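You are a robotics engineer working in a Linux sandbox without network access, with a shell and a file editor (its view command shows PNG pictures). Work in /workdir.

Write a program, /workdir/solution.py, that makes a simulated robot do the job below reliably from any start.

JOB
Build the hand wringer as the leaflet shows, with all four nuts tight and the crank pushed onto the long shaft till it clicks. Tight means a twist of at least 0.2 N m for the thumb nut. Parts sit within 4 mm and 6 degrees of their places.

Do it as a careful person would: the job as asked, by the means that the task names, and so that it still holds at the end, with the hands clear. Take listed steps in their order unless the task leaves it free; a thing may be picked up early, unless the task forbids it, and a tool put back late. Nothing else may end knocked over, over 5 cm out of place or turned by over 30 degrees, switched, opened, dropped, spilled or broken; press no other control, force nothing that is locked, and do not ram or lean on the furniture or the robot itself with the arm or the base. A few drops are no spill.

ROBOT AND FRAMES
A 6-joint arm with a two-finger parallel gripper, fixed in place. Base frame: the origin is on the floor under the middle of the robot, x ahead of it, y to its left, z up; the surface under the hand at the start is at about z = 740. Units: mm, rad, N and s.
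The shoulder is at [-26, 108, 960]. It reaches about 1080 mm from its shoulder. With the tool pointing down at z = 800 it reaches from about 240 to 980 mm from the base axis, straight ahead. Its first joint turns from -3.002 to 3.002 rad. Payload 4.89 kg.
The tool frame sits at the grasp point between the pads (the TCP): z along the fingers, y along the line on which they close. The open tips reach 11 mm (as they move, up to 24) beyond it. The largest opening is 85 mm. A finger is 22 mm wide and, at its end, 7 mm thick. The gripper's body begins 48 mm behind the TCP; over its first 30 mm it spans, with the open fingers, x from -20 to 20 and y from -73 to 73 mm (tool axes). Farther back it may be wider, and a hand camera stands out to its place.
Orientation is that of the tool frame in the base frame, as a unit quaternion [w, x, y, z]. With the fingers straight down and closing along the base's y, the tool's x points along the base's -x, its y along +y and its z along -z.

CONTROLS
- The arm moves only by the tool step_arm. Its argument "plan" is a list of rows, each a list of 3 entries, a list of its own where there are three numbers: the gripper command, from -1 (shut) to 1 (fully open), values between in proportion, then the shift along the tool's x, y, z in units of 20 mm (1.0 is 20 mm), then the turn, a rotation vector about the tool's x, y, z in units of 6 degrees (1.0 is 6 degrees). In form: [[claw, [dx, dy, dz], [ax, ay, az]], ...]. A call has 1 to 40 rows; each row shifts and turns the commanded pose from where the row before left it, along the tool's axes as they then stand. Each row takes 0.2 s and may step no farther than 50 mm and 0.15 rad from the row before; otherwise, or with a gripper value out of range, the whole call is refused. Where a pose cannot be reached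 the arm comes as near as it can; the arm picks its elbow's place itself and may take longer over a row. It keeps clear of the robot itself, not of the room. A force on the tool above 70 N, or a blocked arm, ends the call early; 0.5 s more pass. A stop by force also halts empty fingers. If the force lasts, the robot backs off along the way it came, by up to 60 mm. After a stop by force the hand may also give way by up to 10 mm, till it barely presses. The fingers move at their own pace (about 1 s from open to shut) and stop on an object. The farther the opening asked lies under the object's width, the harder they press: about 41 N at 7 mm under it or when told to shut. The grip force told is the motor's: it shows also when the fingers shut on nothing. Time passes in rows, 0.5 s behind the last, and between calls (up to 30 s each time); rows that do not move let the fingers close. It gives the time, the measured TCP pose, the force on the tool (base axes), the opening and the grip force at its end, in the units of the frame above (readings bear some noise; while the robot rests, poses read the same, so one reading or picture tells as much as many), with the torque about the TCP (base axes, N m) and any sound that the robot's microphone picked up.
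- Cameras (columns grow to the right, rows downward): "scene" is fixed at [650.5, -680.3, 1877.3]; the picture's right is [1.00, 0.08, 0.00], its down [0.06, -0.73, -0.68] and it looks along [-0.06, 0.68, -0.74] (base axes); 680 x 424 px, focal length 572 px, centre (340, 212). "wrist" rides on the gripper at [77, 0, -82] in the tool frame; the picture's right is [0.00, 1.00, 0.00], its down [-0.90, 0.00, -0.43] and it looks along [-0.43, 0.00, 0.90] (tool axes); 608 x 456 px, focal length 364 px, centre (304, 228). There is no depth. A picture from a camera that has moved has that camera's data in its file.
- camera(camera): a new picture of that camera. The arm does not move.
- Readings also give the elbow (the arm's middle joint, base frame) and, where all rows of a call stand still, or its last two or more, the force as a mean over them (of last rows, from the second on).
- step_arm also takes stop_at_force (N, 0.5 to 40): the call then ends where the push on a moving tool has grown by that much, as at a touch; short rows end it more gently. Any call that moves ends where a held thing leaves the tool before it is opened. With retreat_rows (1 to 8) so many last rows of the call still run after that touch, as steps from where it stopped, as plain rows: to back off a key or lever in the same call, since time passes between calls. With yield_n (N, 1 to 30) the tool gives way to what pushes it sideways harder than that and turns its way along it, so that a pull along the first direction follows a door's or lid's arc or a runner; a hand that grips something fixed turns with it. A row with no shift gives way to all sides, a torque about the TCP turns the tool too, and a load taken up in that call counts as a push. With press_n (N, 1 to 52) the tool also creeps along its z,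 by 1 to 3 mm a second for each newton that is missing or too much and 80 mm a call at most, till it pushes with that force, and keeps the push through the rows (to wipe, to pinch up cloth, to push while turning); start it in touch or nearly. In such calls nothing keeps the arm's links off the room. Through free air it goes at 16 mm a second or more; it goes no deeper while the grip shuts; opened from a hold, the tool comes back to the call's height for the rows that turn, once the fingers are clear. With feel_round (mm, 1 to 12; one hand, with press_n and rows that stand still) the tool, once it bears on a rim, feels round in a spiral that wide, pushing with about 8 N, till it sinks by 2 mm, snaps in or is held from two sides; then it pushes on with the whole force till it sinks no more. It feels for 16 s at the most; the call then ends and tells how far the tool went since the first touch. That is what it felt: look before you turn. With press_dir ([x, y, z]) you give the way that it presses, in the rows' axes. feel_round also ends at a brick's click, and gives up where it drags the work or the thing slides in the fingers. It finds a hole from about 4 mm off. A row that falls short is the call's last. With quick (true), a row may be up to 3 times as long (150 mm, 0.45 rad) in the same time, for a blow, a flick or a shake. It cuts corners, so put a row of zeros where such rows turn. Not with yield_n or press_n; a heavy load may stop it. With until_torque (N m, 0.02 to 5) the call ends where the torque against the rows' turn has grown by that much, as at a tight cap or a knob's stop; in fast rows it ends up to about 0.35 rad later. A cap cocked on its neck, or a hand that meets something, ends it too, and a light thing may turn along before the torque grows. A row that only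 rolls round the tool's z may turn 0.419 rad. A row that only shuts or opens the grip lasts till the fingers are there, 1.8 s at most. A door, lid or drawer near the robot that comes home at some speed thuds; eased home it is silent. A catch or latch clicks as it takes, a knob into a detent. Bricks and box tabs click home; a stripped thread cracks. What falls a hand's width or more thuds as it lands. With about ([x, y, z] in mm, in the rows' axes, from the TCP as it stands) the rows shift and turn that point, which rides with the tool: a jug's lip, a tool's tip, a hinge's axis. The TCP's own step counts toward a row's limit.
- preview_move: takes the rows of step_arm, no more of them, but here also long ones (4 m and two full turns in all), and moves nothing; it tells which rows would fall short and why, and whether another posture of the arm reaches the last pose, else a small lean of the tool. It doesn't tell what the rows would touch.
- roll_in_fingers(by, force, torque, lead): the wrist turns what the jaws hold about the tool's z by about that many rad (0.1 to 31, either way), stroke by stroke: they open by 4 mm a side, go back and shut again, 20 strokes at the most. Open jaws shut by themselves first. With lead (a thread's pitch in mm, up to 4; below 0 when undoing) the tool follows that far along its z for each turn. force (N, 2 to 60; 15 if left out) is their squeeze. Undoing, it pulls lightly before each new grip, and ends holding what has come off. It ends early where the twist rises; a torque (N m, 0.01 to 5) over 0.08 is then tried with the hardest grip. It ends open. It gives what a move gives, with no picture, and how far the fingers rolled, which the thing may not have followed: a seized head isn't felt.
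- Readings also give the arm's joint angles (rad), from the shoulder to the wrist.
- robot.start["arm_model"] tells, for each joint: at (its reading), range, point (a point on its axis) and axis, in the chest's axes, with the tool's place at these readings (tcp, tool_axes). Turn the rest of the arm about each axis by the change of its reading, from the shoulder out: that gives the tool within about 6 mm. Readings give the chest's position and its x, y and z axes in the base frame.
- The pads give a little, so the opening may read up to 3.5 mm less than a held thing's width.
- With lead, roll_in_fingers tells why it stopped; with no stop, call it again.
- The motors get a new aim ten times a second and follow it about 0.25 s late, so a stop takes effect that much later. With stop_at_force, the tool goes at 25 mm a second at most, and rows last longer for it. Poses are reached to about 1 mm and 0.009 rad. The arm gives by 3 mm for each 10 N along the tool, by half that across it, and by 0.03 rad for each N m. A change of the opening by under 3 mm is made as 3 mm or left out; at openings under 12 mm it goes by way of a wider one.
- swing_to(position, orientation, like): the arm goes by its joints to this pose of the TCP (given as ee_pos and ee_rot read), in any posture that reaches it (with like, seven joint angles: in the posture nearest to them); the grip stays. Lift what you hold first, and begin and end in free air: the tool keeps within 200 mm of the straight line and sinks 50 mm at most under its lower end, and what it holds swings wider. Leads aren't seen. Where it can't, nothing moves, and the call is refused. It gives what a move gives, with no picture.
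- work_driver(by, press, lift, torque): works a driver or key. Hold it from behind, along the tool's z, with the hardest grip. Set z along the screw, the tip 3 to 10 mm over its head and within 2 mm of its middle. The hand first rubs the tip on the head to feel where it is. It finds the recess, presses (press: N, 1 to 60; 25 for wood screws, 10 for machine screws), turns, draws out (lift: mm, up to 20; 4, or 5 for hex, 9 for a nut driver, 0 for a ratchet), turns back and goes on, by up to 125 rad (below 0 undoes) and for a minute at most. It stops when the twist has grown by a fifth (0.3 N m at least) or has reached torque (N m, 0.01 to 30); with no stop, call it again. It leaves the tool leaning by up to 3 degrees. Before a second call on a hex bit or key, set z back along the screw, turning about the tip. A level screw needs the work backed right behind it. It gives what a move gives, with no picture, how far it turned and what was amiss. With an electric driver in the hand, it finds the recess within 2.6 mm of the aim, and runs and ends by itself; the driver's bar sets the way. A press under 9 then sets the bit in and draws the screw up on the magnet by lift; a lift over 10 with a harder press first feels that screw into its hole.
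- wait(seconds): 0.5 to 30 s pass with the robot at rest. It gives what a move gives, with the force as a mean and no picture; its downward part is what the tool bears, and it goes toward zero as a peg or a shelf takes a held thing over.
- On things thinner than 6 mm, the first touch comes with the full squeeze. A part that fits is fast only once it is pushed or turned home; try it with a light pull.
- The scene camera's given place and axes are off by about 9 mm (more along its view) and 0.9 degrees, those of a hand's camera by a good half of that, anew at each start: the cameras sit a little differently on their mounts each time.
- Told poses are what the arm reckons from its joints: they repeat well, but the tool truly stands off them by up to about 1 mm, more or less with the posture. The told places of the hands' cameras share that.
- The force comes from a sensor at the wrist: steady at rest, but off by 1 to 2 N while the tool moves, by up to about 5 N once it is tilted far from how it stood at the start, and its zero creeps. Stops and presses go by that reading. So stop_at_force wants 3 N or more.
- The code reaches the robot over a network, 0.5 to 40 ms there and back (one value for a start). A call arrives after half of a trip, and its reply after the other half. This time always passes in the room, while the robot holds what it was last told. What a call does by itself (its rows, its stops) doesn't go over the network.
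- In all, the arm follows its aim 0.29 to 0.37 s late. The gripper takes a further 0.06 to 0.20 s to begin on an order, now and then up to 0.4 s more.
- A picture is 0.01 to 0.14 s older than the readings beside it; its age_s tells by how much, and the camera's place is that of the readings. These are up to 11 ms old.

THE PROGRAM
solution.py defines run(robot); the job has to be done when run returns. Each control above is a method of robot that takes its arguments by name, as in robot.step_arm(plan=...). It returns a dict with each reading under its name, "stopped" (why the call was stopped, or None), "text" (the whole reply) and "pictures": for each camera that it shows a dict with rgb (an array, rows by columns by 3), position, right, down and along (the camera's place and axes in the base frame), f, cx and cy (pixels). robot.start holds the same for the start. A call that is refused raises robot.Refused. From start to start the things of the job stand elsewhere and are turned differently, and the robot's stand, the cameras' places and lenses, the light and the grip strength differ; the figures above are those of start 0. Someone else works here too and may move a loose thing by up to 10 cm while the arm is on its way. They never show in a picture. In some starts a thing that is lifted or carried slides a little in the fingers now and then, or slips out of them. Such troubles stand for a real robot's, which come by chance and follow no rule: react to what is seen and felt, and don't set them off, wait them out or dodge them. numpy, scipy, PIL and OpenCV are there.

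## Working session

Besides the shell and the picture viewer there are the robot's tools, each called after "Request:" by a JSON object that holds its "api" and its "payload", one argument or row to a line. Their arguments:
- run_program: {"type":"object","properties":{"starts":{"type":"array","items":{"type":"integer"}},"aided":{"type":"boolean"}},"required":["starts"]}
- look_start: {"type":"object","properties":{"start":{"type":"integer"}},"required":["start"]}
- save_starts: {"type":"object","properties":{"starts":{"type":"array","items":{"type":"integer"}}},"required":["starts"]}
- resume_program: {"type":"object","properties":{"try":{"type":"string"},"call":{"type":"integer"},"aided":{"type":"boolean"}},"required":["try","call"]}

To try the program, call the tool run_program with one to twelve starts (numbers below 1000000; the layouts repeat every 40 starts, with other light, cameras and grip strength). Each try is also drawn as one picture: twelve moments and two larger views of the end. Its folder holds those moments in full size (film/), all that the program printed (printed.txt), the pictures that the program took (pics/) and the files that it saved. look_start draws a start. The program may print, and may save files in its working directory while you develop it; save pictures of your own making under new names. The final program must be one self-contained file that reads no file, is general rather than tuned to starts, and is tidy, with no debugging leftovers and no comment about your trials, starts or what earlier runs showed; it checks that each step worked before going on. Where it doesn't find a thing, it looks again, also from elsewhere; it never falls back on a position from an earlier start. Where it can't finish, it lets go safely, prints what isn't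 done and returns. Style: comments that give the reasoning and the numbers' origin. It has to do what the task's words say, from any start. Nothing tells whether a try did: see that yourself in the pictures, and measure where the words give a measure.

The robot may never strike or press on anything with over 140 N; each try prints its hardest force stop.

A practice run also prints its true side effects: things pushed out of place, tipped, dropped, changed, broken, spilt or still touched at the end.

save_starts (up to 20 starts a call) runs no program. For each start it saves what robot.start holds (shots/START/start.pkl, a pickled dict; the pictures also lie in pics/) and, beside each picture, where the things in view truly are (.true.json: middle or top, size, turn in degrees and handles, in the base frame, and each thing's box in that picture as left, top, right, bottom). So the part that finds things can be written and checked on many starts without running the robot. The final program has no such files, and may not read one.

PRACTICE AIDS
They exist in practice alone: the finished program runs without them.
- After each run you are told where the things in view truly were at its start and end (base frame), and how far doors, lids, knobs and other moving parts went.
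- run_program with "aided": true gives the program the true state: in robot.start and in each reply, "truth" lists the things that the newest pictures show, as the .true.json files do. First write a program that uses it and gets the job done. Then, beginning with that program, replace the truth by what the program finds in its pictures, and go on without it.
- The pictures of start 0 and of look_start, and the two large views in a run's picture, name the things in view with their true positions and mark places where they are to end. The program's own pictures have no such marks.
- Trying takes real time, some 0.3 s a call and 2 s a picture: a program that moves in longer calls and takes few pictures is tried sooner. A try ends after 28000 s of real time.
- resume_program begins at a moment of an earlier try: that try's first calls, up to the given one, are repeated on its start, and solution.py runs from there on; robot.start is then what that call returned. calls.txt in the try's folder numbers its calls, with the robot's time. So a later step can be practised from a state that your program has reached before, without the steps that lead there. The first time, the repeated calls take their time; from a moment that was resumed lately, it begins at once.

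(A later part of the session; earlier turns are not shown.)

```bash
cd /workdir && ls -la . src dev && cat src/00_head.py src/10_geometry.py src/20_parts.py
```

```text
.:
total 76
drwxr-xr-x  9 agent agent  4096 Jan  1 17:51 .
drwxr-xr-x 22 root  root   4096 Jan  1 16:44 ..
drwxr-xr-x  2 agent agent  4096 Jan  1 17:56 dev
drwxr-xr-x  2 agent agent  4096 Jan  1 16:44 pics
drwxr-xr-x 21 agent agent  4096 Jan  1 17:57 runs
drwxr-xr-x 42 agent agent  4096 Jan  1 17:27 shots
-rw-r--r--  1 agent agent 38228 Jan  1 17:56 solution.py
drwxr-xr-x  2 agent agent  4096 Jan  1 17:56 src
drwxr-xr-x  3 agent agent  4096 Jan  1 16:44 start0
drwxr-xr-x  2 agent agent  4096 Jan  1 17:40 view

dev:
total 34180
drwxr-xr-x 2 agent agent     4096 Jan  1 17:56 .
drwxr-xr-x 9 agent agent     4096 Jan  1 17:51 ..
-rw-r--r-- 1 agent agent 34950649 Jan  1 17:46 ba0.pkl
-rw-r--r-- 1 agent agent     2553 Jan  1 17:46 ba0.py
-rw-r--r-- 1 agent agent     3346 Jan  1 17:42 base.py
-rw-r--r-- 1 agent agent     1846 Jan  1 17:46 holes.py
-rw-r--r-- 1 agent agent      971 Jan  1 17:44 mont.py
-rw-r--r-- 1 agent agent      589 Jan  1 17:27 montage.py
-rw-r--r-- 1 agent agent      933 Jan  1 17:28 stat.py
-rw-r--r-- 1 agent agent      398 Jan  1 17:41 stat2.py
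-rw-r--r-- 1 agent agent     2214 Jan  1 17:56 survey_run.py
-rw-r--r-- 1 agent agent     2065 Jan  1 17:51 t1.py
-rw-r--r-- 1 agent agent     1374 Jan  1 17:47 tri.py

src:
total 56
drwxr-xr-x 2 agent agent 4096 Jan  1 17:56 .
drwxr-xr-x 9 agent agent 4096 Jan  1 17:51 ..
-rw-r--r-- 1 agent agent  893 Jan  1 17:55 00_head.py
-rw-r--r-- 1 agent agent 7394 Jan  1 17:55 10_geometry.py
-rw-r--r-- 1 agent agent 5831 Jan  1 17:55 20_parts.py
-rw-r--r-- 1 agent agent 9124 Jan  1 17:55 30_arm.py
-rw-r--r-- 1 agent agent 7187 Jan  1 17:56 40_vision.py
-rw-r--r-- 1 agent agent 5585 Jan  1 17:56 50_plan.py
"""Builds the hand wringer in the order of its leaflet.

The hand camera surveys the table and calibrates its own mount on the holes of the parts. Every
part is found by fitting a model of it to the pictures, looked at again just before it is taken,
measured in the fingers, put in its place with guarded moves and checked there. A model of the
arm and of all things on the table keeps every move clear.

Units are mm, rad and N. A pose is a 4 x 4 matrix, in the base frame unless said otherwise.
"""
import itertools
from functools import cached_property

import cv2
import numpy as np
from scipy.optimize import least_squares
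from scipy.spatial import ConvexHull, cKDTree
from scipy.spatial.transform import Rotation

TABLE_Z = 740.0  # as the task gives it; the calibration refines it


class Trouble(Exception):
    """A step did not go as planned. The caller may look again and retry."""
# --------------------------------------------------------------------------------------------
# Geometry
# --------------------------------------------------------------------------------------------

X, Y, Z = np.eye(3)
rad = np.radians


def unit(v):
    return v / np.maximum(np.linalg.norm(v, axis=-1, keepdims=True), 1e-12)


def pose(rotation, position):
    T = np.eye(4)
    T[:3, :3], T[:3, 3] = rotation, position
    return T


def shift(offset):
    return pose(np.eye(3), offset)


def turn(rotation_vector):
    return pose(cv2.Rodrigues(np.array(rotation_vector, float))[0], (0, 0, 0))


def flat(x, y, z, yaw):
    return shift((x, y, z)) @ turn(Z * yaw)


def inv(T):
    return pose(T[:3, :3].T, -T[:3, :3].T @ T[:3, 3])


def carry(T, points):
    return np.asarray(points, float) @ T[:3, :3].T + T[:3, 3]


def rotvec(T):
    return Rotation.from_matrix(T[:3, :3]).as_rotvec()


def yaw_of(T):
    return np.arctan2(T[1, 0], T[0, 0])


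def gap(A, B):
    """Distance and angle between two poses."""
    return np.linalg.norm(A[:3, 3] - B[:3, 3]), np.linalg.norm(rotvec(inv(A) @ B))


def blend(A, B, t):
    rotation = A @ turn(rotvec(inv(A) @ B) * t)
    return pose(rotation[:3, :3], A[:3, 3] + t * (B[:3, 3] - A[:3, 3]))


def grid(*axes):
    """All combinations of the values, one to a row."""
    return np.stack(np.meshgrid(*axes, indexing="ij"), -1).reshape(-1, len(axes)).astype(float)


def spaced(a, b, spacing):
    """Points from a to b, both included, no farther apart than spacing."""
    a, b = np.asarray(a, float), np.asarray(b, float)
    return np.linspace(a, b, max(2, int(np.ceil(np.linalg.norm(b - a) / spacing)) + 1))


def ring(centre, axis, radius, count=24):
    u = unit(np.cross(axis, X if abs(axis[0]) < 0.9 else Y))
    angles = np.linspace(0, 2 * np.pi, count, endpoint=False)[:, None]
    return np.asarray(centre) + radius * (np.cos(angles) * u + np.sin(angles) * np.cross(axis, u))


class Solid:
    """The convex hull of some points, in one paint."""

    def __init__(self, points, paint):
        self.points, self.paint = np.asarray(points, float), paint
        self.hull = ConvexHull(self.points)
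        _, first, self.face_of = np.unique(np.round(self.hull.equations, 4) + 0.0, axis=0,
                                           return_index=True, return_inverse=True)
        self.planes = self.hull.equations[first]
        self.centre = self.points.mean(0)
        self.radius = np.linalg.norm(self.points - self.centre, axis=1).max()

    def edges(self):
        """Yields both ends of each edge and the normals of the two faces that meet in it."""
        faces = self.face_of.ravel()
        for i, (corners, neighbours) in enumerate(zip(self.hull.simplices, self.hull.neighbors)):
            for k, j in enumerate(neighbours):
                if j > i and faces[i] != faces[j]:
                    a, b = self.points[np.delete(corners, k)]
                    yield a, b, self.planes[faces[i], :3], self.planes[faces[j], :3]

    def skin(self, spacing):
        """Points that cover the surface, with their normals."""
        found = []
        for corners, plane in zip(self.points[self.hull.simplices], self.hull.equations):
            opposite = np.linalg.norm(np.roll(corners, 1, 0) - np.roll(corners, 2, 0), axis=1)
            apex, b, c = np.roll(corners, -opposite.argmin(), 0)
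            rows = int(opposite.max() / (0.7 * spacing)) + 2
            for t in np.linspace(0, 1, rows):
                row = spaced(apex + t * (b - apex), apex + t * (c - apex), 0.7 * spacing)
                found.append(np.c_[row, np.tile(plane[:3], (len(row), 1))])
        found = np.vstack(found)
        cells = np.c_[np.floor(found[:, :3] / spacing + 0.37), np.round(found[:, 3:])]
        found = found[np.unique(cells, axis=0, return_index=True)[1]]
        return found[:, :3], found[:, 3:]

    def depth(self, points):
        """How far inside the points lie (below 0: outside)."""
        return -(points @ self.planes[:, :3].T + self.planes[:, 3]).max(1)

    def hides(self, points, eye):
        """Which of the points the solid hides from the eye. Its own skin (0.3 mm) does not."""
        hidden = np.zeros(len(points), bool)
        sight = eye - points
        aside = np.linalg.norm(np.cross(self.centre - points, unit(sight)), axis=1)
        near = aside < self.radius
        outside = points[near] @ self.planes[:, :3].T + self.planes[:, 3] + 0.3
        rate = sight[near] @ self.planes[:, :3].T + 1e-9
        crossing = -outside / rate
        enter = np.where(rate < 0, crossing, 0).max(1, initial=0)
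        hidden[near] = enter < np.where(rate > 0, crossing, 1).min(1, initial=1)
        return hidden


def box(xs, ys, zs, paint):
    return Solid(grid(xs, ys, zs), paint)


def lathe(origin, axis, profile, paint):
    """A turned solid; the profile lists (distance along the axis, radius)."""
    return Solid(np.vstack([ring(np.add(origin, axis * t), axis, r) for t, r in profile]), paint)


class Model:
    """A thing's shape: convex solids and the mouths of its holes (centre, axis, radius)."""

    def __init__(self, solids, holes=()):
        self.solids = solids
        self.holes = [(np.array(centre, float), axis, radius) for centre, axis, radius in holes]
        self.corners = np.vstack([solid.points for solid in solids])
        self.middle = (self.corners.min(0) + self.corners.max(0)) / 2
        self.size = np.linalg.norm(self.corners - self.middle, axis=1).max()

    def outermost(self, points):
        return ~np.any([solid.depth(points) > 0.2 for solid in self.solids], axis=0)

    @cached_property
    def skin(self):
        """Surface points about 3 mm apart, their normals and their paints."""
        skins = [solid.skin(3.0) for solid in self.solids]
        points, normals = (np.vstack(column) for column in zip(*skins))
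        paints = np.concatenate([[s.paint] * len(p) for s, (p, _) in zip(self.solids, skins)])
        keep = self.outermost(points + 0.5 * normals)
        return points[keep], normals[keep], paints[keep]

    @cached_property
    def edges(self):
        """Samples along all edges: place, direction, both face normals, weight, paint."""
        spacing = np.clip(self.size / 25, 1.5, 4.0)
        rows, paints = [], []

        def add(a, b, first, second, weight, paint):
            length = np.linalg.norm(b - a)
            count = max(1, round(length / spacing))
            for t in (np.arange(count) + 0.5) / count:
                rows.append(np.r_[a + t * (b - a), (b - a) / length, first, second,
                                  weight * length / count / spacing])
                paints.append(paint)

        for solid in self.solids:
            for edge in solid.edges():
                add(*edge, 1.0, solid.paint)
        for centre, axis, radius in self.holes:  # the clearest edges there are, so they count more
            mouth = ring(centre, axis, radius)
            for a, b in zip(mouth, np.roll(mouth, 1, 0)):
                add(a, b, axis, unit(centre - (a + b) / 2), 2.0, "hole")
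        rows = np.array(rows)
        keep = self.outermost(rows[:, :3] + 0.4 * unit(rows[:, 6:9] + rows[:, 9:12]))
        return (*np.hsplit(rows[keep, :12], 4), rows[keep, 12], np.array(paints)[keep])

    def hides(self, points, eye):
        return np.any([solid.hides(points, eye) for solid in self.solids], axis=0)
# --------------------------------------------------------------------------------------------
# The kit. All sizes are measured on the parts, by triangulation with the hand camera.
# The frame's own axes: x along it to the right (the crank's side in the leaflet), y to the back,
# z up from the table. Parts have their origin under their middle; rollers and crank on their axis.
# --------------------------------------------------------------------------------------------

STUD_X, STUD_Y, STUD_TOP = 120.0, 26.0, 207.0
PLATE_TOP, PEDESTAL_TOP = 8.0, 73.0
HEIGHT = {"lower block": 18.0, "middle block": 44.0, "upper block": 18.0, "buffer": 20.0,
          "top bar": 12.0, "nut": 16.0, "pan": 26.0}
BLOCKS = ("lower block", "middle block", "upper block")
ROLLERS = ("drive roller", "pressure roller")
PIN_HEIGHT = 11.0  # the upper block's pin, which takes the buffer
SHAFT_END = 162.0  # the long shaft's end, from the middle of the drive roller
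CRANK_THROW, HUB_LENGTH = 70.0, 26.0

# The stack on each pedestal. A roller's axis lies in the joint between two blocks.
LEVEL = {"pan": PLATE_TOP, "lower block": PEDESTAL_TOP}
LEVEL["drive roller"] = LEVEL["middle block"] = PEDESTAL_TOP + HEIGHT["lower block"]
LEVEL["pressure roller"] = LEVEL["upper block"] = LEVEL["middle block"] + HEIGHT["middle block"]
LEVEL["buffer"] = LEVEL["upper block"] + HEIGHT["upper block"]
LEVEL["top bar"] = LEVEL["buffer"] + HEIGHT["buffer"]
LEVEL["nut"] = LEVEL["top bar"] + HEIGHT["top bar"]

# The leaflet is a 420 x 305 mm card that leans back; its 4 x 3 panels are framed in black.
LEAFLET_UP = np.array([0, np.sin(rad(29.5)), np.cos(rad(29.5))])
PANEL_COLUMNS, PANEL_ROWS = np.linspace(-201, 201, 5), np.linspace(8, 272, 4)


def frame_model():
    solids = [box((-148, 148), (-68.5, 68.5), (0, PLATE_TOP), "green")]
    for side in (-1, 1):
        xs = (side * 109, side * 131)
        solids.append(Solid(np.vstack([grid(xs, (-60, 60), [PLATE_TOP]),
                                       grid(xs, (-40, 40), [PEDESTAL_TOP])]), "green"))
        solids += [lathe((side * STUD_X, y, 0), Z, [(PEDESTAL_TOP, 4), (STUD_TOP - 1.5, 4),
                                                    (STUD_TOP, 2.6)], "steel")
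                   for y in (-STUD_Y, STUD_Y)]
    return Model(solids)


def block_model(kind, paint):
    top = HEIGHT[kind]
    solids = [box((-36, 36), (-10, 10), (0, top), paint)]
    if kind == "upper block":
        solids.append(lathe((0, 0, top), Z, [(0, 3.5), (PIN_HEIGHT - 1.5, 3.5), (PIN_HEIGHT, 2.2)],
                            "steel"))
    return Model(solids, [((x, 0, z), axis, 4.75) for x in (-STUD_Y, STUD_Y)
                          for z, axis in ((top, Z), (0, -Z))])


def roller_model(paint, right_end):
    origin = (0, 0, 0)
    return Model([lathe(origin, X, [(-90, 20), (-88, 22), (88, 22), (90, 20)], paint),
                  lathe(origin, X, [(-109.5, 5), (-106, 8), (106, 8), (109.5, 5)], "steel"),
                  lathe(origin, X, [(-135, 4.5), (right_end, 4.5)], "steel")])


def bar_model():
    zs = (0, HEIGHT["top bar"])
    return Model([box((-109, 109), (-15, 15), zs, "green")]
                 + [box((s * 108, s * 132), (-36, 36), zs, "green") for s in (-1, 1)],
                 [((x, y, zs[1]), Z, 4.75) for x in (-STUD_X, STUD_X) for y in (-STUD_Y, STUD_Y)])


def pan_model():
    zs = (0, HEIGHT["pan"])
    return Model([box((-77, 77), (-47, 47), (0, 2), "steel")]
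                 + [box((-76, 76), (s * 47.5, s * 50), zs, "steel") for s in (-1, 1)]
                 + [box((s * 77.5, s * 80), (-46, 46), zs, "steel") for s in (-1, 1)])


def crank_model():
    """As it hangs on the shaft: the bore's mouth at the origin, the hub along x, the arm down."""
    back, handle = HUB_LENGTH, (HUB_LENGTH, 0, -CRANK_THROW)
    plate = [ring((x, 0, z), X, 8) for x in (back - 6, back) for z in (0, -CRANK_THROW)]
    return Model([lathe((0, 0, 0), X, [(0, 10.5), (back, 10.5)], "green"),
                  Solid(np.vstack(plate), "green"),
                  lathe(handle, X, [(0, 7.5), (4, 11), (53, 11), (57, 7.5)], "red")],
                 [((0, 0, 0), -X, 4.7)])


def leaflet_model():
    """The card and the fold behind it; the origin is the middle of its lower edge."""
    top = 305 * LEAFLET_UP
    return Model([Solid([(x, y, z) for x in (-210, 210)
                         for y, z in ((0, 0), (top[1], top[2]), (top[1] + 20, 0))], "card")])


MODELS = {
    "frame": frame_model(),
    "leaflet": leaflet_model(),
    "cradle": Model([box((-56, 56), (-66, 66), (0, 6), "wood")]
                    + [box((s * 38, s * 54), (-64, 64), (6, 16), "wood") for s in (-1, 1)]),
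    "pan": pan_model(),
    "lower block": block_model("lower block", "tan"),
    "middle block": block_model("middle block", "white"),
    "upper block": block_model("upper block", "brown"),
    "drive roller": roller_model("cream", SHAFT_END),
    "pressure roller": roller_model("grey", 135),
    "buffer": Model([lathe((0, 0, 0), Z, [(0, 11), (20, 11)], "red")],
                    [((0, 0, 20), Z, 4.3), ((0, 0, 0), -Z, 4.3)]),
    "top bar": bar_model(),
    "nut": Model([lathe((0, 0, 0), Z, [(6, 12.7), (16, 12.7)], "brass"),
                  lathe((0, 0, 0), Z, [(0, 8.5), (6, 8.5)], "brass")],
                 [((0, 0, 16), Z, 3.9), ((0, 0, 0), -Z, 3.9)]),
    "crank": crank_model(),
}
KIT = {"pan": 1, "lower block": 2, "drive roller": 1, "middle block": 2, "pressure roller": 1,
       "upper block": 2, "buffer": 2, "top bar": 1, "nut": 4, "crank": 1}


class Thing:
    """One thing on the table, in the fingers or in the wringer."""

    def __init__(self, kind, T, score=1.0):
        self.kind, self.model, self.T, self.score = kind, MODELS[kind], T, score
        self.loose = kind in KIT

    @property
    def middle(self):
        return carry(self.T, self.model.middle)
```

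```bash
cd /workdir && cat src/30_arm.py src/40_vision.py
```

```text
# --------------------------------------------------------------------------------------------
# The arm: kinematics, the shape of the hand, and moves
# --------------------------------------------------------------------------------------------

DOWN = turn(Y * np.pi)  # fingers down, closing along y, the camera on the -x side
FULL_OPENING = 85.0


def tip_reach(opening):
    """How far the finger tips reach beyond the TCP: they swing on 57 mm links (11 to 24 mm)."""
    return np.sqrt(57.15 ** 2 - (opening / 2 - 4.9) ** 2) - 32.6


def hand_spheres(opening):
    """Spheres (x, y, z, radius) in the tool frame that fill the hand, measured in pictures."""
    half, tip = opening / 2, tip_reach(opening)
    elbow = (half + 25.5, tip - 50)  # where the outer link meets the finger
    crank = (61 + 0.04 * opening, -69 - 0.2 * opening)  # its upper end
    rows = []

    def bar(a, b, half_width, radius):
        """A link from a to b (y, z) on either side."""
        across = max(half_width - radius, 0)
        for y, z in spaced(a, b, 1.2 * radius):
            for x in spaced([-across], [across], 1.3 * radius)[:, 0]:
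                rows.extend([(x, y, z, radius), (x, -y, z, radius)])

    bar((half + 3.6, tip - 3.3), (half + 3.6, tip - 35), 11.3, 3.6)  # pad
    bar((half + 7, tip - 10), (half + 7, tip - 40), 8, 4.5)  # its backing
    bar((half + 8, tip - 45), elbow, 15, 7)
    bar(elbow, crank, 14, 7)
    bar((half + 8, tip - 45), (13, -77), 19.5, 7)  # inner link
    bar((6, -58), (55, -80), 15, 10)  # palm
    bar((6, -76), (50, -92), 16, 13)
    rows += [(x, y, -116, 14) for x, y, _ in ring((0, 0, 0), Z, 25, 12)]  # body, 75 mm across
    rows += [(0, 0, z, 41) for z in range(-140, -250, -18)]
    rows += [(*c, 10) for c in grid((-47, -39), (-8, 8), (-93, -104, -115))]  # box opposite camera
    rows += [(*c, 13) for c in grid((76, 87), (-5, 5), (-95, -107))]  # camera housing
    rows += [(x, 0, z, 9) for x, z in spaced((40, -122), (68, -110), 10)]
    return np.array(rows)


def finger_model(opening):
    """What the fingers hide from the hand camera, 1.5 mm oversize, in the tool frame."""
    half, tip = opening / 2, tip_reach(opening)
    solids = []
    for s in (-1, 1):
        solids.append(box((-12.5, 12.5), (s * (half - 0.8), s * (half + 12)),
                          (tip + 1.5, tip - 40), "black"))
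        solids.append(Solid(np.vstack([
            grid((-16, 16), (s * half, s * (half + 33)), (tip - 38, tip - 55)),
            grid((-21, 21), (s * 5, s * 72), [-75])]), "black"))
    return Model(solids)


class Kinematics:
    """Closed-form kinematics, elbow up, with the link lengths that the robot reports."""

    def __init__(self, start):
        model = start["arm_model"]
        points = np.array(model["point"]) + start["chest position"]
        self.base = points[0]
        sideways = np.array(model["axis"][1])
        self.upper = np.linalg.norm(np.cross(points[3] - points[1], sideways))
        self.fore = np.linalg.norm(points[4] - points[3])
        self.side_near = (points[4] - self.base) @ sideways
        self.side = (points[5] - self.base) @ sideways
        wrist_axis, tool_axis = np.array(model["axis"][5]), np.array(model["axis"][6])
        self.wrist = abs((points[6] - points[5]) @ wrist_axis)
        self.tool = (np.add(model["tcp"], start["chest position"]) - points[5]) @ tool_axis
        # Keep off the joint ends, the stretched elbow and the folded wrist.
        self.limits = np.array(model["range"])[[0, 1, 3, 4, 5, 6]] + (0.1, -0.1)
        self.limits[2], self.limits[4] = (0.16, 2.6), (0.4, 2.74)

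    def joints(self, T, slack=0.0):
        """Joint angles for a tool pose, or None where it is out of reach."""
        z = T[:3, 2]
        wrist = T[:3, 3] - self.tool * z - self.base
        distance = np.hypot(wrist[0], wrist[1])
        if distance < 270 - 400 * slack:  # nearer, the hand meets the robot's own stand
            return None
        pan = np.arctan2(wrist[1], wrist[0]) - np.arcsin(self.side / distance)
        out = np.array([np.cos(pan), np.sin(pan), 0])
        # The second wrist joint's axis is square to the tool's and lies in the arm's plane.
        lean = np.arctan2(z @ out, -z[2])
        link = np.cos(lean) * out + np.sin(lean) * Z
        r, h = wrist @ out - self.wrist * np.cos(lean), wrist[2] - self.wrist * np.sin(lean)
        bend = (r * r + h * h - self.upper ** 2 - self.fore ** 2) / (2 * self.upper * self.fore)
        if abs(bend) > 1 + slack:
            return None
        elbow = np.arccos(min(bend, 1))
        lift = np.arctan2(r, h) - np.arctan2(self.fore * np.sin(elbow),
                                             self.upper + self.fore * np.cos(elbow))
        q = np.array([pan, lift, elbow, lift + elbow + lean,
                      np.arccos(np.clip(z[1] * out[0] - z[0] * out[1], -1, 1)),
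                      np.arctan2(-T[:3, 1] @ -link, T[:3, 0] @ -link)])
        inside = np.all(q > self.limits[:, 0] - slack) and np.all(q < self.limits[:, 1] + slack)
        return q if inside else None

    def links(self, q):
        """The elbow, the first wrist joint, and the directions across the arm and along its end."""
        out = np.array([np.cos(q[0]), np.sin(q[0]), 0])
        across = np.array([-out[1], out[0], 0])
        upper, fore, link = (np.sin(a) * out + np.cos(a) * Z
                             for a in (q[1], q[1] + q[2], q[1] + q[2] - q[3] + np.pi / 2))
        elbow = self.base + self.upper * upper + self.side_near * across
        return elbow, elbow + self.fore * fore, across, link

    def tool_pose(self, q):
        _, wrist, across, link = self.links(q)
        z = np.cos(q[4]) * across + np.sin(q[4]) * np.cross(across, link)
        x = np.sin(q[5]) * np.cross(link, z) - np.cos(q[5]) * link
        at = wrist + (self.side - self.side_near) * across + self.wrist * link + self.tool * z
        return pose(np.c_[x, np.cross(z, x), z], at)

    def spheres(self, q):
        """Spheres that fill the forearm and the wrist, whose housings are 80 to 90 mm across."""
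        elbow, wrist, across, link = self.links(q)
        second = wrist + (self.side - self.side_near) * across
        centres = np.vstack([np.linspace(elbow, wrist, 14), np.linspace(wrist - 25 * across, second, 6),
                             np.linspace(second - 15 * link, second + (self.wrist + 12) * link, 5)])
        return np.c_[centres, np.full(len(centres), 47.0)]


class Arm:
    """Moves the tool along given poses and keeps the newest readings."""

    MAX_ROWS = 40

    def __init__(self, robot):
        self.robot = robot
        self.kinematics = Kinematics(robot.start)
        self.read(robot.start)
        self.aim = self.T  # rows count from the commanded pose, not from the measured one
        self.opening = self.width  # the opening that is asked for

    def read(self, reply):
        w, x, y, z = reply["ee_rot"]
        self.T = pose(Rotation.from_quat([x, y, z, w]).as_matrix(), reply["ee_pos"])
        self.force = np.array(reply.get("mean force") or reply["contact_force"], float)
        self.torque = np.array(reply["torque"], float)
        self.width, self.stopped, self.text = reply["grip_width"], reply["stopped"], reply["text"]

    def follow(self, poses, **options):
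        """One row to each pose. Returns False if a stop ended the move early."""
        for first in range(0, len(poses), self.MAX_ROWS):
            plan = []
            for T in poses[first:first + self.MAX_ROWS]:
                step = inv(self.aim) @ T
                plan.append([float(np.clip(2 * self.opening / FULL_OPENING - 1, -1, 1)),
                             (step[:3, 3] / 20).tolist(), (rotvec(step) / rad(6)).tolist()])
                self.aim = T
            self.read(self.robot.step_arm(plan=plan, **options))
            distance, angle = gap(self.T, self.aim)
            yielded = 2.5 + 0.35 * np.linalg.norm(self.force)  # it gives 3 mm for each 10 N
            if self.stopped or distance > yielded + 2 or angle > 0.12:
                self.aim = self.T
                return False
        return True

    def towards(self, T, step):
        """Poses on the straight way to T, at most step apart."""
        distance, angle = gap(self.aim, T)
        count = max(1, int(np.ceil(max(distance / step, angle / 0.1))))
        return [blend(self.aim, T, (i + 1) / count) for i in range(count)]

    def line(self, T, step=15.0, **options):
        return self.follow(self.towards(T, step) + [T, T], **options)

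    def settle(self, T, within=0.35, within_angle=0.004):
        """Works off what stiction and load leave between the tool and T."""
        for _ in range(4):
            distance, angle = gap(self.T, T)
            if distance < within and angle < within_angle:
                break
            self.aim = self.T
            self.line(T)
        self.aim = T

    def set_opening(self, opening):
        self.opening = opening
        self.follow([self.aim])

    def rest(self, rows=3):
        """Stands still, which gives the force as a mean."""
        self.follow([self.aim] * rows)
# --------------------------------------------------------------------------------------------
# Pictures
# --------------------------------------------------------------------------------------------

def sample(image, pixels, outside=0.0):
    """Bilinear values of an image at pixels given as (..., column and row)."""
    pixels = np.asarray(pixels, np.float32)
    count = pixels[..., 0].size
    width = 1024  # cv2.remap wants a map of moderate sides
    padded = np.zeros(((count // width + 1) * width, 2), np.float32)
    padded[:count] = pixels.reshape(-1, 2)
    values = cv2.remap(image, padded.reshape(-1, width, 2), None, cv2.INTER_LINEAR,
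                       borderValue=(outside,) * 3)
    return values.reshape(-1, *image.shape[2:])[:count].reshape(pixels.shape[:-1] + image.shape[2:])


def blur(image, sigma):
    return cv2.GaussianBlur(np.asarray(image, np.float32), (0, 0), sigma)


class Mount:
    """How the hand camera truly sits, relative to its told pose."""

    def __init__(self):
        self.error = np.eye(4)


class View:
    """A picture with its camera; for the hand camera also the tool's pose and opening."""

    def __init__(self, picture, mount=None, tool=None, opening=None):
        self.rgb = np.asarray(picture["rgb"], np.uint8)
        self.size = self.rgb.shape[1::-1]
        self.focal = picture["f"]
        self.centre = np.array([picture["cx"], picture["cy"]]) - 0.5  # counted in pixel centres
        u, _, vt = np.linalg.svd(np.c_[picture["right"], picture["down"], picture["along"]])
        self.told = pose(u @ vt, picture["position"])
        self.mount, self.tool, self.opening = mount or Mount(), tool, opening
        self.masks = {}

    @property
    def camera(self):
        return self.told @ self.mount.error

    @property
    def eye(self):
        return self.camera[:3, 3]

    def project(self, points):
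        """Pixels and depths of points."""
        local = carry(inv(self.camera), points)
        depth = np.maximum(local[..., 2], 1.0)
        return local[..., :2] / depth[..., None] * self.focal + self.centre, depth

    def on_level(self, pixels, z):
        """Where the rays through these pixels meet the height z."""
        offsets = (np.asarray(pixels, float) - self.centre) / self.focal
        rays = np.concatenate([offsets, np.ones_like(offsets[..., :1])], -1) @ self.camera[:3, :3].T
        return self.eye + rays * ((z - self.eye[2]) / np.minimum(rays[..., 2], -1e-3))[..., None]

    def outline(self, model, T):
        """The pixels that a model at T covers."""
        covered = np.zeros(self.size[::-1], np.uint8)
        for solid in model.solids:
            pixels, depth = self.project(carry(T, solid.points))
            if np.sum(depth > 8) >= 3:
                corners = np.clip(pixels[depth > 8], -2e4, 2e4) * 16
                cv2.fillConvexPoly(covered, cv2.convexHull(corners.astype(np.int32)), 1, shift=4)
        return covered > 0

    @cached_property
    def free(self):
        """1 where the picture shows something other than the fingers."""
        free = np.ones(self.size[::-1], np.float32)
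        if self.tool is not None:
            free[self.outline(finger_model(self.opening), self.tool)] = 0
        free[:2], free[-2:], free[:, :2], free[:, -2:] = 0, 0, 0, 0
        return free

    def sees(self, points, others=()):
        """Which points are in the picture and not behind the fingers or one of the other things."""
        pixels, depth = self.project(points)
        seen = (sample(self.free, pixels) > 0.99) & (depth > 20)
        for thing in others:
            back = inv(thing.T)
            seen[seen] = ~thing.model.hides(carry(back, points[seen]), carry(back, self.eye))
        return seen

    @cached_property
    def tones(self):
        """The picture on a scale where edges in dark and in bright parts count about alike."""
        return np.log(blur(self.rgb, 0.7) + 40)

    @cached_property
    def colours(self):
        """Redness, yellowness and lightness as log ratios, each counted from the grey table's."""
        r, g, b = np.moveaxis(np.log(blur(self.rgb, 0.8) + 8), -1, 0)
        colours = np.dstack([r - g, g - b, np.maximum(r, g)])
        some = colours[::4, ::4].reshape(-1, 3)
        pale = some[(abs(some[:, 0] - 0.04) < 0.13) & (abs(some[:, 1] - 0.07) < 0.2)]
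        if len(pale) < 200:
            pale = some
        return colours - np.median(pale[pale[:, 2] >= np.percentile(pale[:, 2], 50)], axis=0)

    def mask(self, paint):
        """1 where the picture has this paint's colour."""
        if paint not in self.masks:
            self.masks[paint] = PAINTS[paint](*np.moveaxis(self.colours, -1, 0)).astype(np.float32)
        return self.masks[paint]

    @cached_property
    def holes(self):
        """Dark ellipses: rows of column, row, long radius and short radius."""
        value = blur(self.rgb.max(2), 0.7)
        found = []
        for level in (16, 22, 30, 40, 55, 75, 100, 130):
            count, labels, stats, centres = cv2.connectedComponentsWithStats(np.uint8(value < level))
            for i in range(1, count):
                x, y, w, h, area = stats[i]
                if not 10 <= area <= 2000 or min(x, y, self.size[0] - x - w, self.size[1] - y - h) < 3:
                    continue
                if any(np.hypot(*(centres[i] - hole[:2])) < hole[2] for hole in found):
                    continue
                spread = np.cov(np.nonzero(labels[y:y + h, x:x + w] == i)[::-1]) + np.eye(2) / 12
                squares, axes = np.linalg.eigh(spread)
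                filled = area / (4 * np.pi * np.sqrt(squares.prod()))
                if squares[0] > 0.2 * squares[1] and filled > 0.93:
                    hole = trace_ellipse(value, centres[i], 2 * axes * np.sqrt(squares))
                    found += [] if hole is None else [hole]
        return np.array(found).reshape(-1, 4)


def trace_ellipse(value, centre, axes):
    """Follows the rim of a dark spot to a fraction of a pixel; None if it is no clean ellipse."""
    spokes = ring((0, 0, 0), Z, 1, 32)[:, :2] @ axes.T
    radii = np.linalg.norm(spokes, axis=1)[:, None]
    steps = np.arange(-2, 0.8 * radii.max() + 3, 0.25)
    profiles = sample(value, centre + unit(spokes)[:, None] * (radii + steps)[..., None])
    steps = steps[2:-2]
    rise = (profiles[:, 4:] - profiles[:, :-4]) * (steps < 0.6 * radii + 2)
    if np.percentile(rise.max(1), 15) < 4:
        return None
    near_peak = abs(steps - steps[rise.argmax(1)][:, None]) <= 1.5
    weights = np.clip(rise - 0.6 * rise.max(1, keepdims=True), 0, None) * near_peak + 1e-9
    rim = centre + unit(spokes) * (radii + (weights @ steps / weights.sum(1))[:, None])
    middle, sides, angle = cv2.fitEllipse(rim.astype(np.float32))
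    radii = np.maximum(np.array(sides) / 2, 0.1)
    local = (rim - middle) @ turn(Z * rad(angle))[:2, :2]
    misfit = (np.linalg.norm(local / radii, axis=1) - 1) * np.sqrt(radii.prod())
    if not np.sqrt(np.mean(misfit ** 2)) < 0.25 + 0.02 * radii.max():
        return None
    return np.r_[middle, radii.max(), radii.min()]


PAINTS = {
    "green": lambda red, yellow, light: (red < -0.22) & (yellow > -0.1),
}
```

```bash
cd /workdir && cat src/50_plan.py dev/survey_run.py dev/mont.py; ls runs; ls runs/010_start0 shots/0 shots/0/pics
```

```text
# --------------------------------------------------------------------------------------------
# Keeping clear
# --------------------------------------------------------------------------------------------

class Room:
    """The things that a move has to keep clear of, and the part that the fingers hold."""

    FAR = 30.0  # clearances beyond this are not told apart

    def __init__(self, kinematics, things, table, opening, held=None, floor=None):
        """held: (model, its pose in the tool frame). floor: a height to keep the hand above."""
        self.kinematics, self.table, self.floor = kinematics, table, floor
        skins = [carry(thing.T, thing.model.skin[0]) for thing in things]
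        self.tree = cKDTree(np.vstack(skins + [np.zeros((1, 3))]), balanced_tree=False)
        self.hand = hand_spheres(opening)
        self.load = np.zeros((0, 4))
        if held:
            points = carry(held[1], held[0].skin[0])
            points = points[np.unique(np.round(points / 6), axis=0, return_index=True)[1]]
            self.load = np.c_[points, np.full(len(points), 1.0)]

    def distance(self, spheres):
        """The least gap between the spheres and the things."""
        gaps = [self.FAR]
        for group in (spheres[spheres[:, 3] < 16], spheres[spheres[:, 3] >= 16]):
            if len(group):
                reach = self.FAR + group[:, 3].max()
                gaps.append((self.tree.query(group[:, :3], distance_upper_bound=reach)[0]
                             - group[:, 3]).min())
        return min(gaps)

    def clearance(self, T, with_load=True, slack=0.0):
        """The least gap at this tool pose; far below zero where it is out of reach."""
        q = self.kinematics.joints(T, slack)
        if q is None:
            return -1000.0
        own = np.vstack([self.hand, self.load]) if with_load else self.hand
        spheres = np.vstack([np.c_[carry(T, own[:, :3]), own[:, 3]], self.kinematics.spheres(q)])
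        above = spheres[:, 2] - spheres[:, 3] - (self.floor or self.table)
        # Pads and load work right at the table, whose height is known far better than a thing's place.
        above[spheres[:, 3] < 5] += 10
        return min(above.min(), self.distance(spheres))

    def raised(self, T, height):
        """The pose lifted to a height, and drawn towards the base as far as the reach demands."""
        lifted = shift(Z * max(height - T[2, 3], 0)) @ T
        inwards = unit((self.kinematics.base - T[:3, 3]) * (1, 1, 0))
        for drawn in range(0, 300, 15):
            if self.kinematics.joints(shift(inwards * drawn) @ lifted) is not None:
                return shift(inwards * drawn) @ lifted
        return lifted

    def leg(self, A, B, step):
        """Poses from A to B, slow at both ends so that the lagging arm cuts no corner."""
        distance, angle = gap(A, B)
        if distance < 0.5 and angle < 0.005:
            return []
        qa, qb = (self.kinematics.joints(T, slack=0.09) for T in (A, B))
        if qa is None or qb is None:
            return None
        for bowed in (False, True):  # straight if the reach allows, else as the joints go
            count = int(max(distance / step, abs(qb - qa).max() / 0.12)) + 1
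            while True:
                speeds = np.r_[0.35, 0.7, np.ones(count - 1), 0.7, 0.35]
                poses = [A]
                for t in np.cumsum(speeds) / speeds.sum():
                    T = self.kinematics.tool_pose(qa + t * (qb - qa))
                    poses.append(T if bowed else pose(T[:3, :3], blend(A, B, t)[:3, 3]))
                steps = np.array([gap(a, b) for a, b in zip(poses, poses[1:])])
                if steps[:, 0].max() < step + 1 and steps[:, 1].max() < 0.14:
                    break
                count += 1 + count // 5
            if all(self.kinematics.joints(T, slack=0.05) is not None for T in poses[1:]):
                return poses[1:-1] + [B]
        return None

    def route(self, A, B, step=45.0):
        """Poses of a clear way from A to B, or None."""
        ends = [self.clearance(T, slack=0.09) for T in (A, B)]

        def clear(poses, margin):
            for before, T in zip([A] + poses, poses):
                distance, angle = gap(before, T)
                count = int((distance + 150 * angle) / 22) + 1
                for between in (blend(before, T, (i + 1) / count) for i in range(count)):
                    # Near its ends the way cannot be clearer than they are.
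                    need = min([margin] + [end - 1 + 0.1 * gap(between, E)[0]
                                           for end, E in zip(ends, (A, B))])
                    if self.clearance(between, slack=0.09) < need:
                        return False
            return True

        def ways():
            yield []
            top = max(A[2, 3], B[2, 3])
            for height in [top] + [h for h in self.table + np.arange(130, 460, 40) if h > top]:
                yield [self.raised(A, height), self.raised(B, height)]
            generator = np.random.default_rng(0)
            for _ in range(40):  # detours at random
                yield [self.raised(shift(generator.normal(0, 40, 3) * (1, 1, 0)) @ T,
                                   self.table + generator.uniform(200, 450)) for T in (A, B)]

        for margin in (18.0, 8.0):
            for vias in ways():
                legs = [self.leg(a, b, step) for a, b in zip([A] + vias, vias + [B])]
                if all(leg is not None for leg in legs) and clear(sum(legs, []), margin):
                    return sum(legs, [])
        return None
import pickle
def run(robot):
    arm=Arm(robot); K=arm.kinematics; mount=Mount()
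    v0=View(robot.start['pictures']['wrist']); nominal=inv(arm.T)@v0.told
    def shot():
        return View(robot.camera(camera='wrist')['pictures']['wrist'],mount,arm.T,arm.width)
    def coarse(v):
        xs,ys=np.arange(0,1300,5.),np.arange(-1200,1200,5.)
        P=grid(ys,xs)[:,::-1]; G=sample(v.mask('green'),v.project(np.c_[P,np.full(len(P),765)])[0]).reshape(len(ys),len(xs))
        best=(-9,)
        for a in range(0,180,3):
            k=np.arange(-40,41)*5.; Xk,Yk=np.meshgrid(k,k); c,sn=np.cos(rad(a)),np.sin(rad(a))
            u,w=abs(Xk*c+Yk*sn),abs(-Xk*sn+Yk*c); ins=(u<148)&(w<69); out=(u<183)&(w<104)&~ins
            r=cv2.filter2D(G,-1,(ins/ins.sum()-out/out.sum()).astype(np.float32),borderType=0); i=np.unravel_index(r.argmax(),r.shape)
            if r[i]>best[0]: best=(r[i],xs[i[1]],ys[i[0]],a)
        return best
    sv=View(robot.start['pictures']['scene'])
    b=coarse(sv); print(b)
    F=flat(b[1],b[2],740,rad(b[3]))
    if F[:2,1]@(F[:2,3]-K.base[:2])<0: F=F@turn(Z*np.pi)
    room=Room(K,[],740,85,floor=1030)
    views=[View(robot.start['pictures']['wrist'],mount,arm.T,arm.width)]
    for x,y,az in [(0,-60,0),(-330,-60,0),(-180,-120,-75),(40,60,-130),(330,-120,0),(330,130,0),(250,-40,80)]:
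        t=carry(F,(x,y,0)); best=None
        for daz,el,d in sorted(itertools.product((0,20,-20,40,-40,70,-70,100,-100),(75,65,55,45),(430,470,520)),key=lambda c:abs(c[0])/20+(75-c[1])/10+(c[2]-430)/50):
            a=yaw_of(F)+rad(90+az+daz); e=rad(el)
            al=np.array([np.cos(a)*np.cos(e),np.sin(a)*np.cos(e),-np.sin(e)]); r=np.array([-np.sin(a),np.cos(a),0])
            T=pose(np.c_[r,np.cross(al,r),al],t-al*d)@inv(nominal)
            if room.clearance(T)>0: best=T; break
        if best is None: print('no view',x,y); continue
        path=room.route(arm.aim,best)
        if path is None: print('no route',x,y); continue
        ok=arm.follow(path+[best]*2); print(x,y,daz,el,d,ok,len(path),np.round(gap(arm.T,best),3))
        views.append(shot())
    pickle.dump(dict(F=F,views=[dict(rgb=v.rgb,told=v.told,tool=v.tool,opening=v.opening) for v in views]),open('survey.pkl','wb'))
import cv2,numpy as np,pickle,sys
def mont(ims,out,cols=3,sc=1.0,labels=None):
    o=[]
    for i,im in enumerate(ims):
        im=cv2.resize(np.ascontiguousarray(im),None,fx=sc,fy=sc,interpolation=cv2.INTER_CUBIC if sc>1 else cv2.INTER_AREA)
        cv2.putText(im,str(labels[i] if labels is not None else i),(4,18),0,0.6,(255,0,255),2); o.append(im)
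    h=max(i.shape[0] for i in o); w=max(i.shape[1] for i in o)
    o=[np.pad(i,((0,h-i.shape[0]),(0,w-i.shape[1]),(0,0))) for i in o]
    while len(o)%cols: o.append(np.zeros_like(o[0]))
    cv2.imwrite(out,np.vstack([np.hstack(o[i:i+cols]) for i in range(0,len(o),cols)])[...,::-1])
import glob,json
def loadpics(run,cam='wrist'):
    out=[]
    for f in sorted(glob.glob(f'/workdir/runs/{run}/pics/*{cam}.png')):
        j=json.load(open(f[:-4]+'.json')); j={k:(np.array(v) if isinstance(v,list) else v) for k,v in j.items()}
        j['rgb']=cv2.imread(f)[...,::-1].copy(); j['file']=f; out.append(j)
    return out
002_start1
004_start5
005_start5
006_start5
007_start5
008_start5
009_start15
010_start0
010_start12
010_start13
010_start16
010_start26
010_start29
010_start3
010_start30
010_start34
010_start37
010_start4
010_start6
runs/010_start0:
calls.txt
film
film.png
pics
printed.txt
solution.py
survey.pkl

shots/0:
pics
start.pkl

shots/0/pics:
000_scene.json
000_scene.png
000_scene.true.json
000_wrist.json
000_wrist.png
000_wrist.true.json
```

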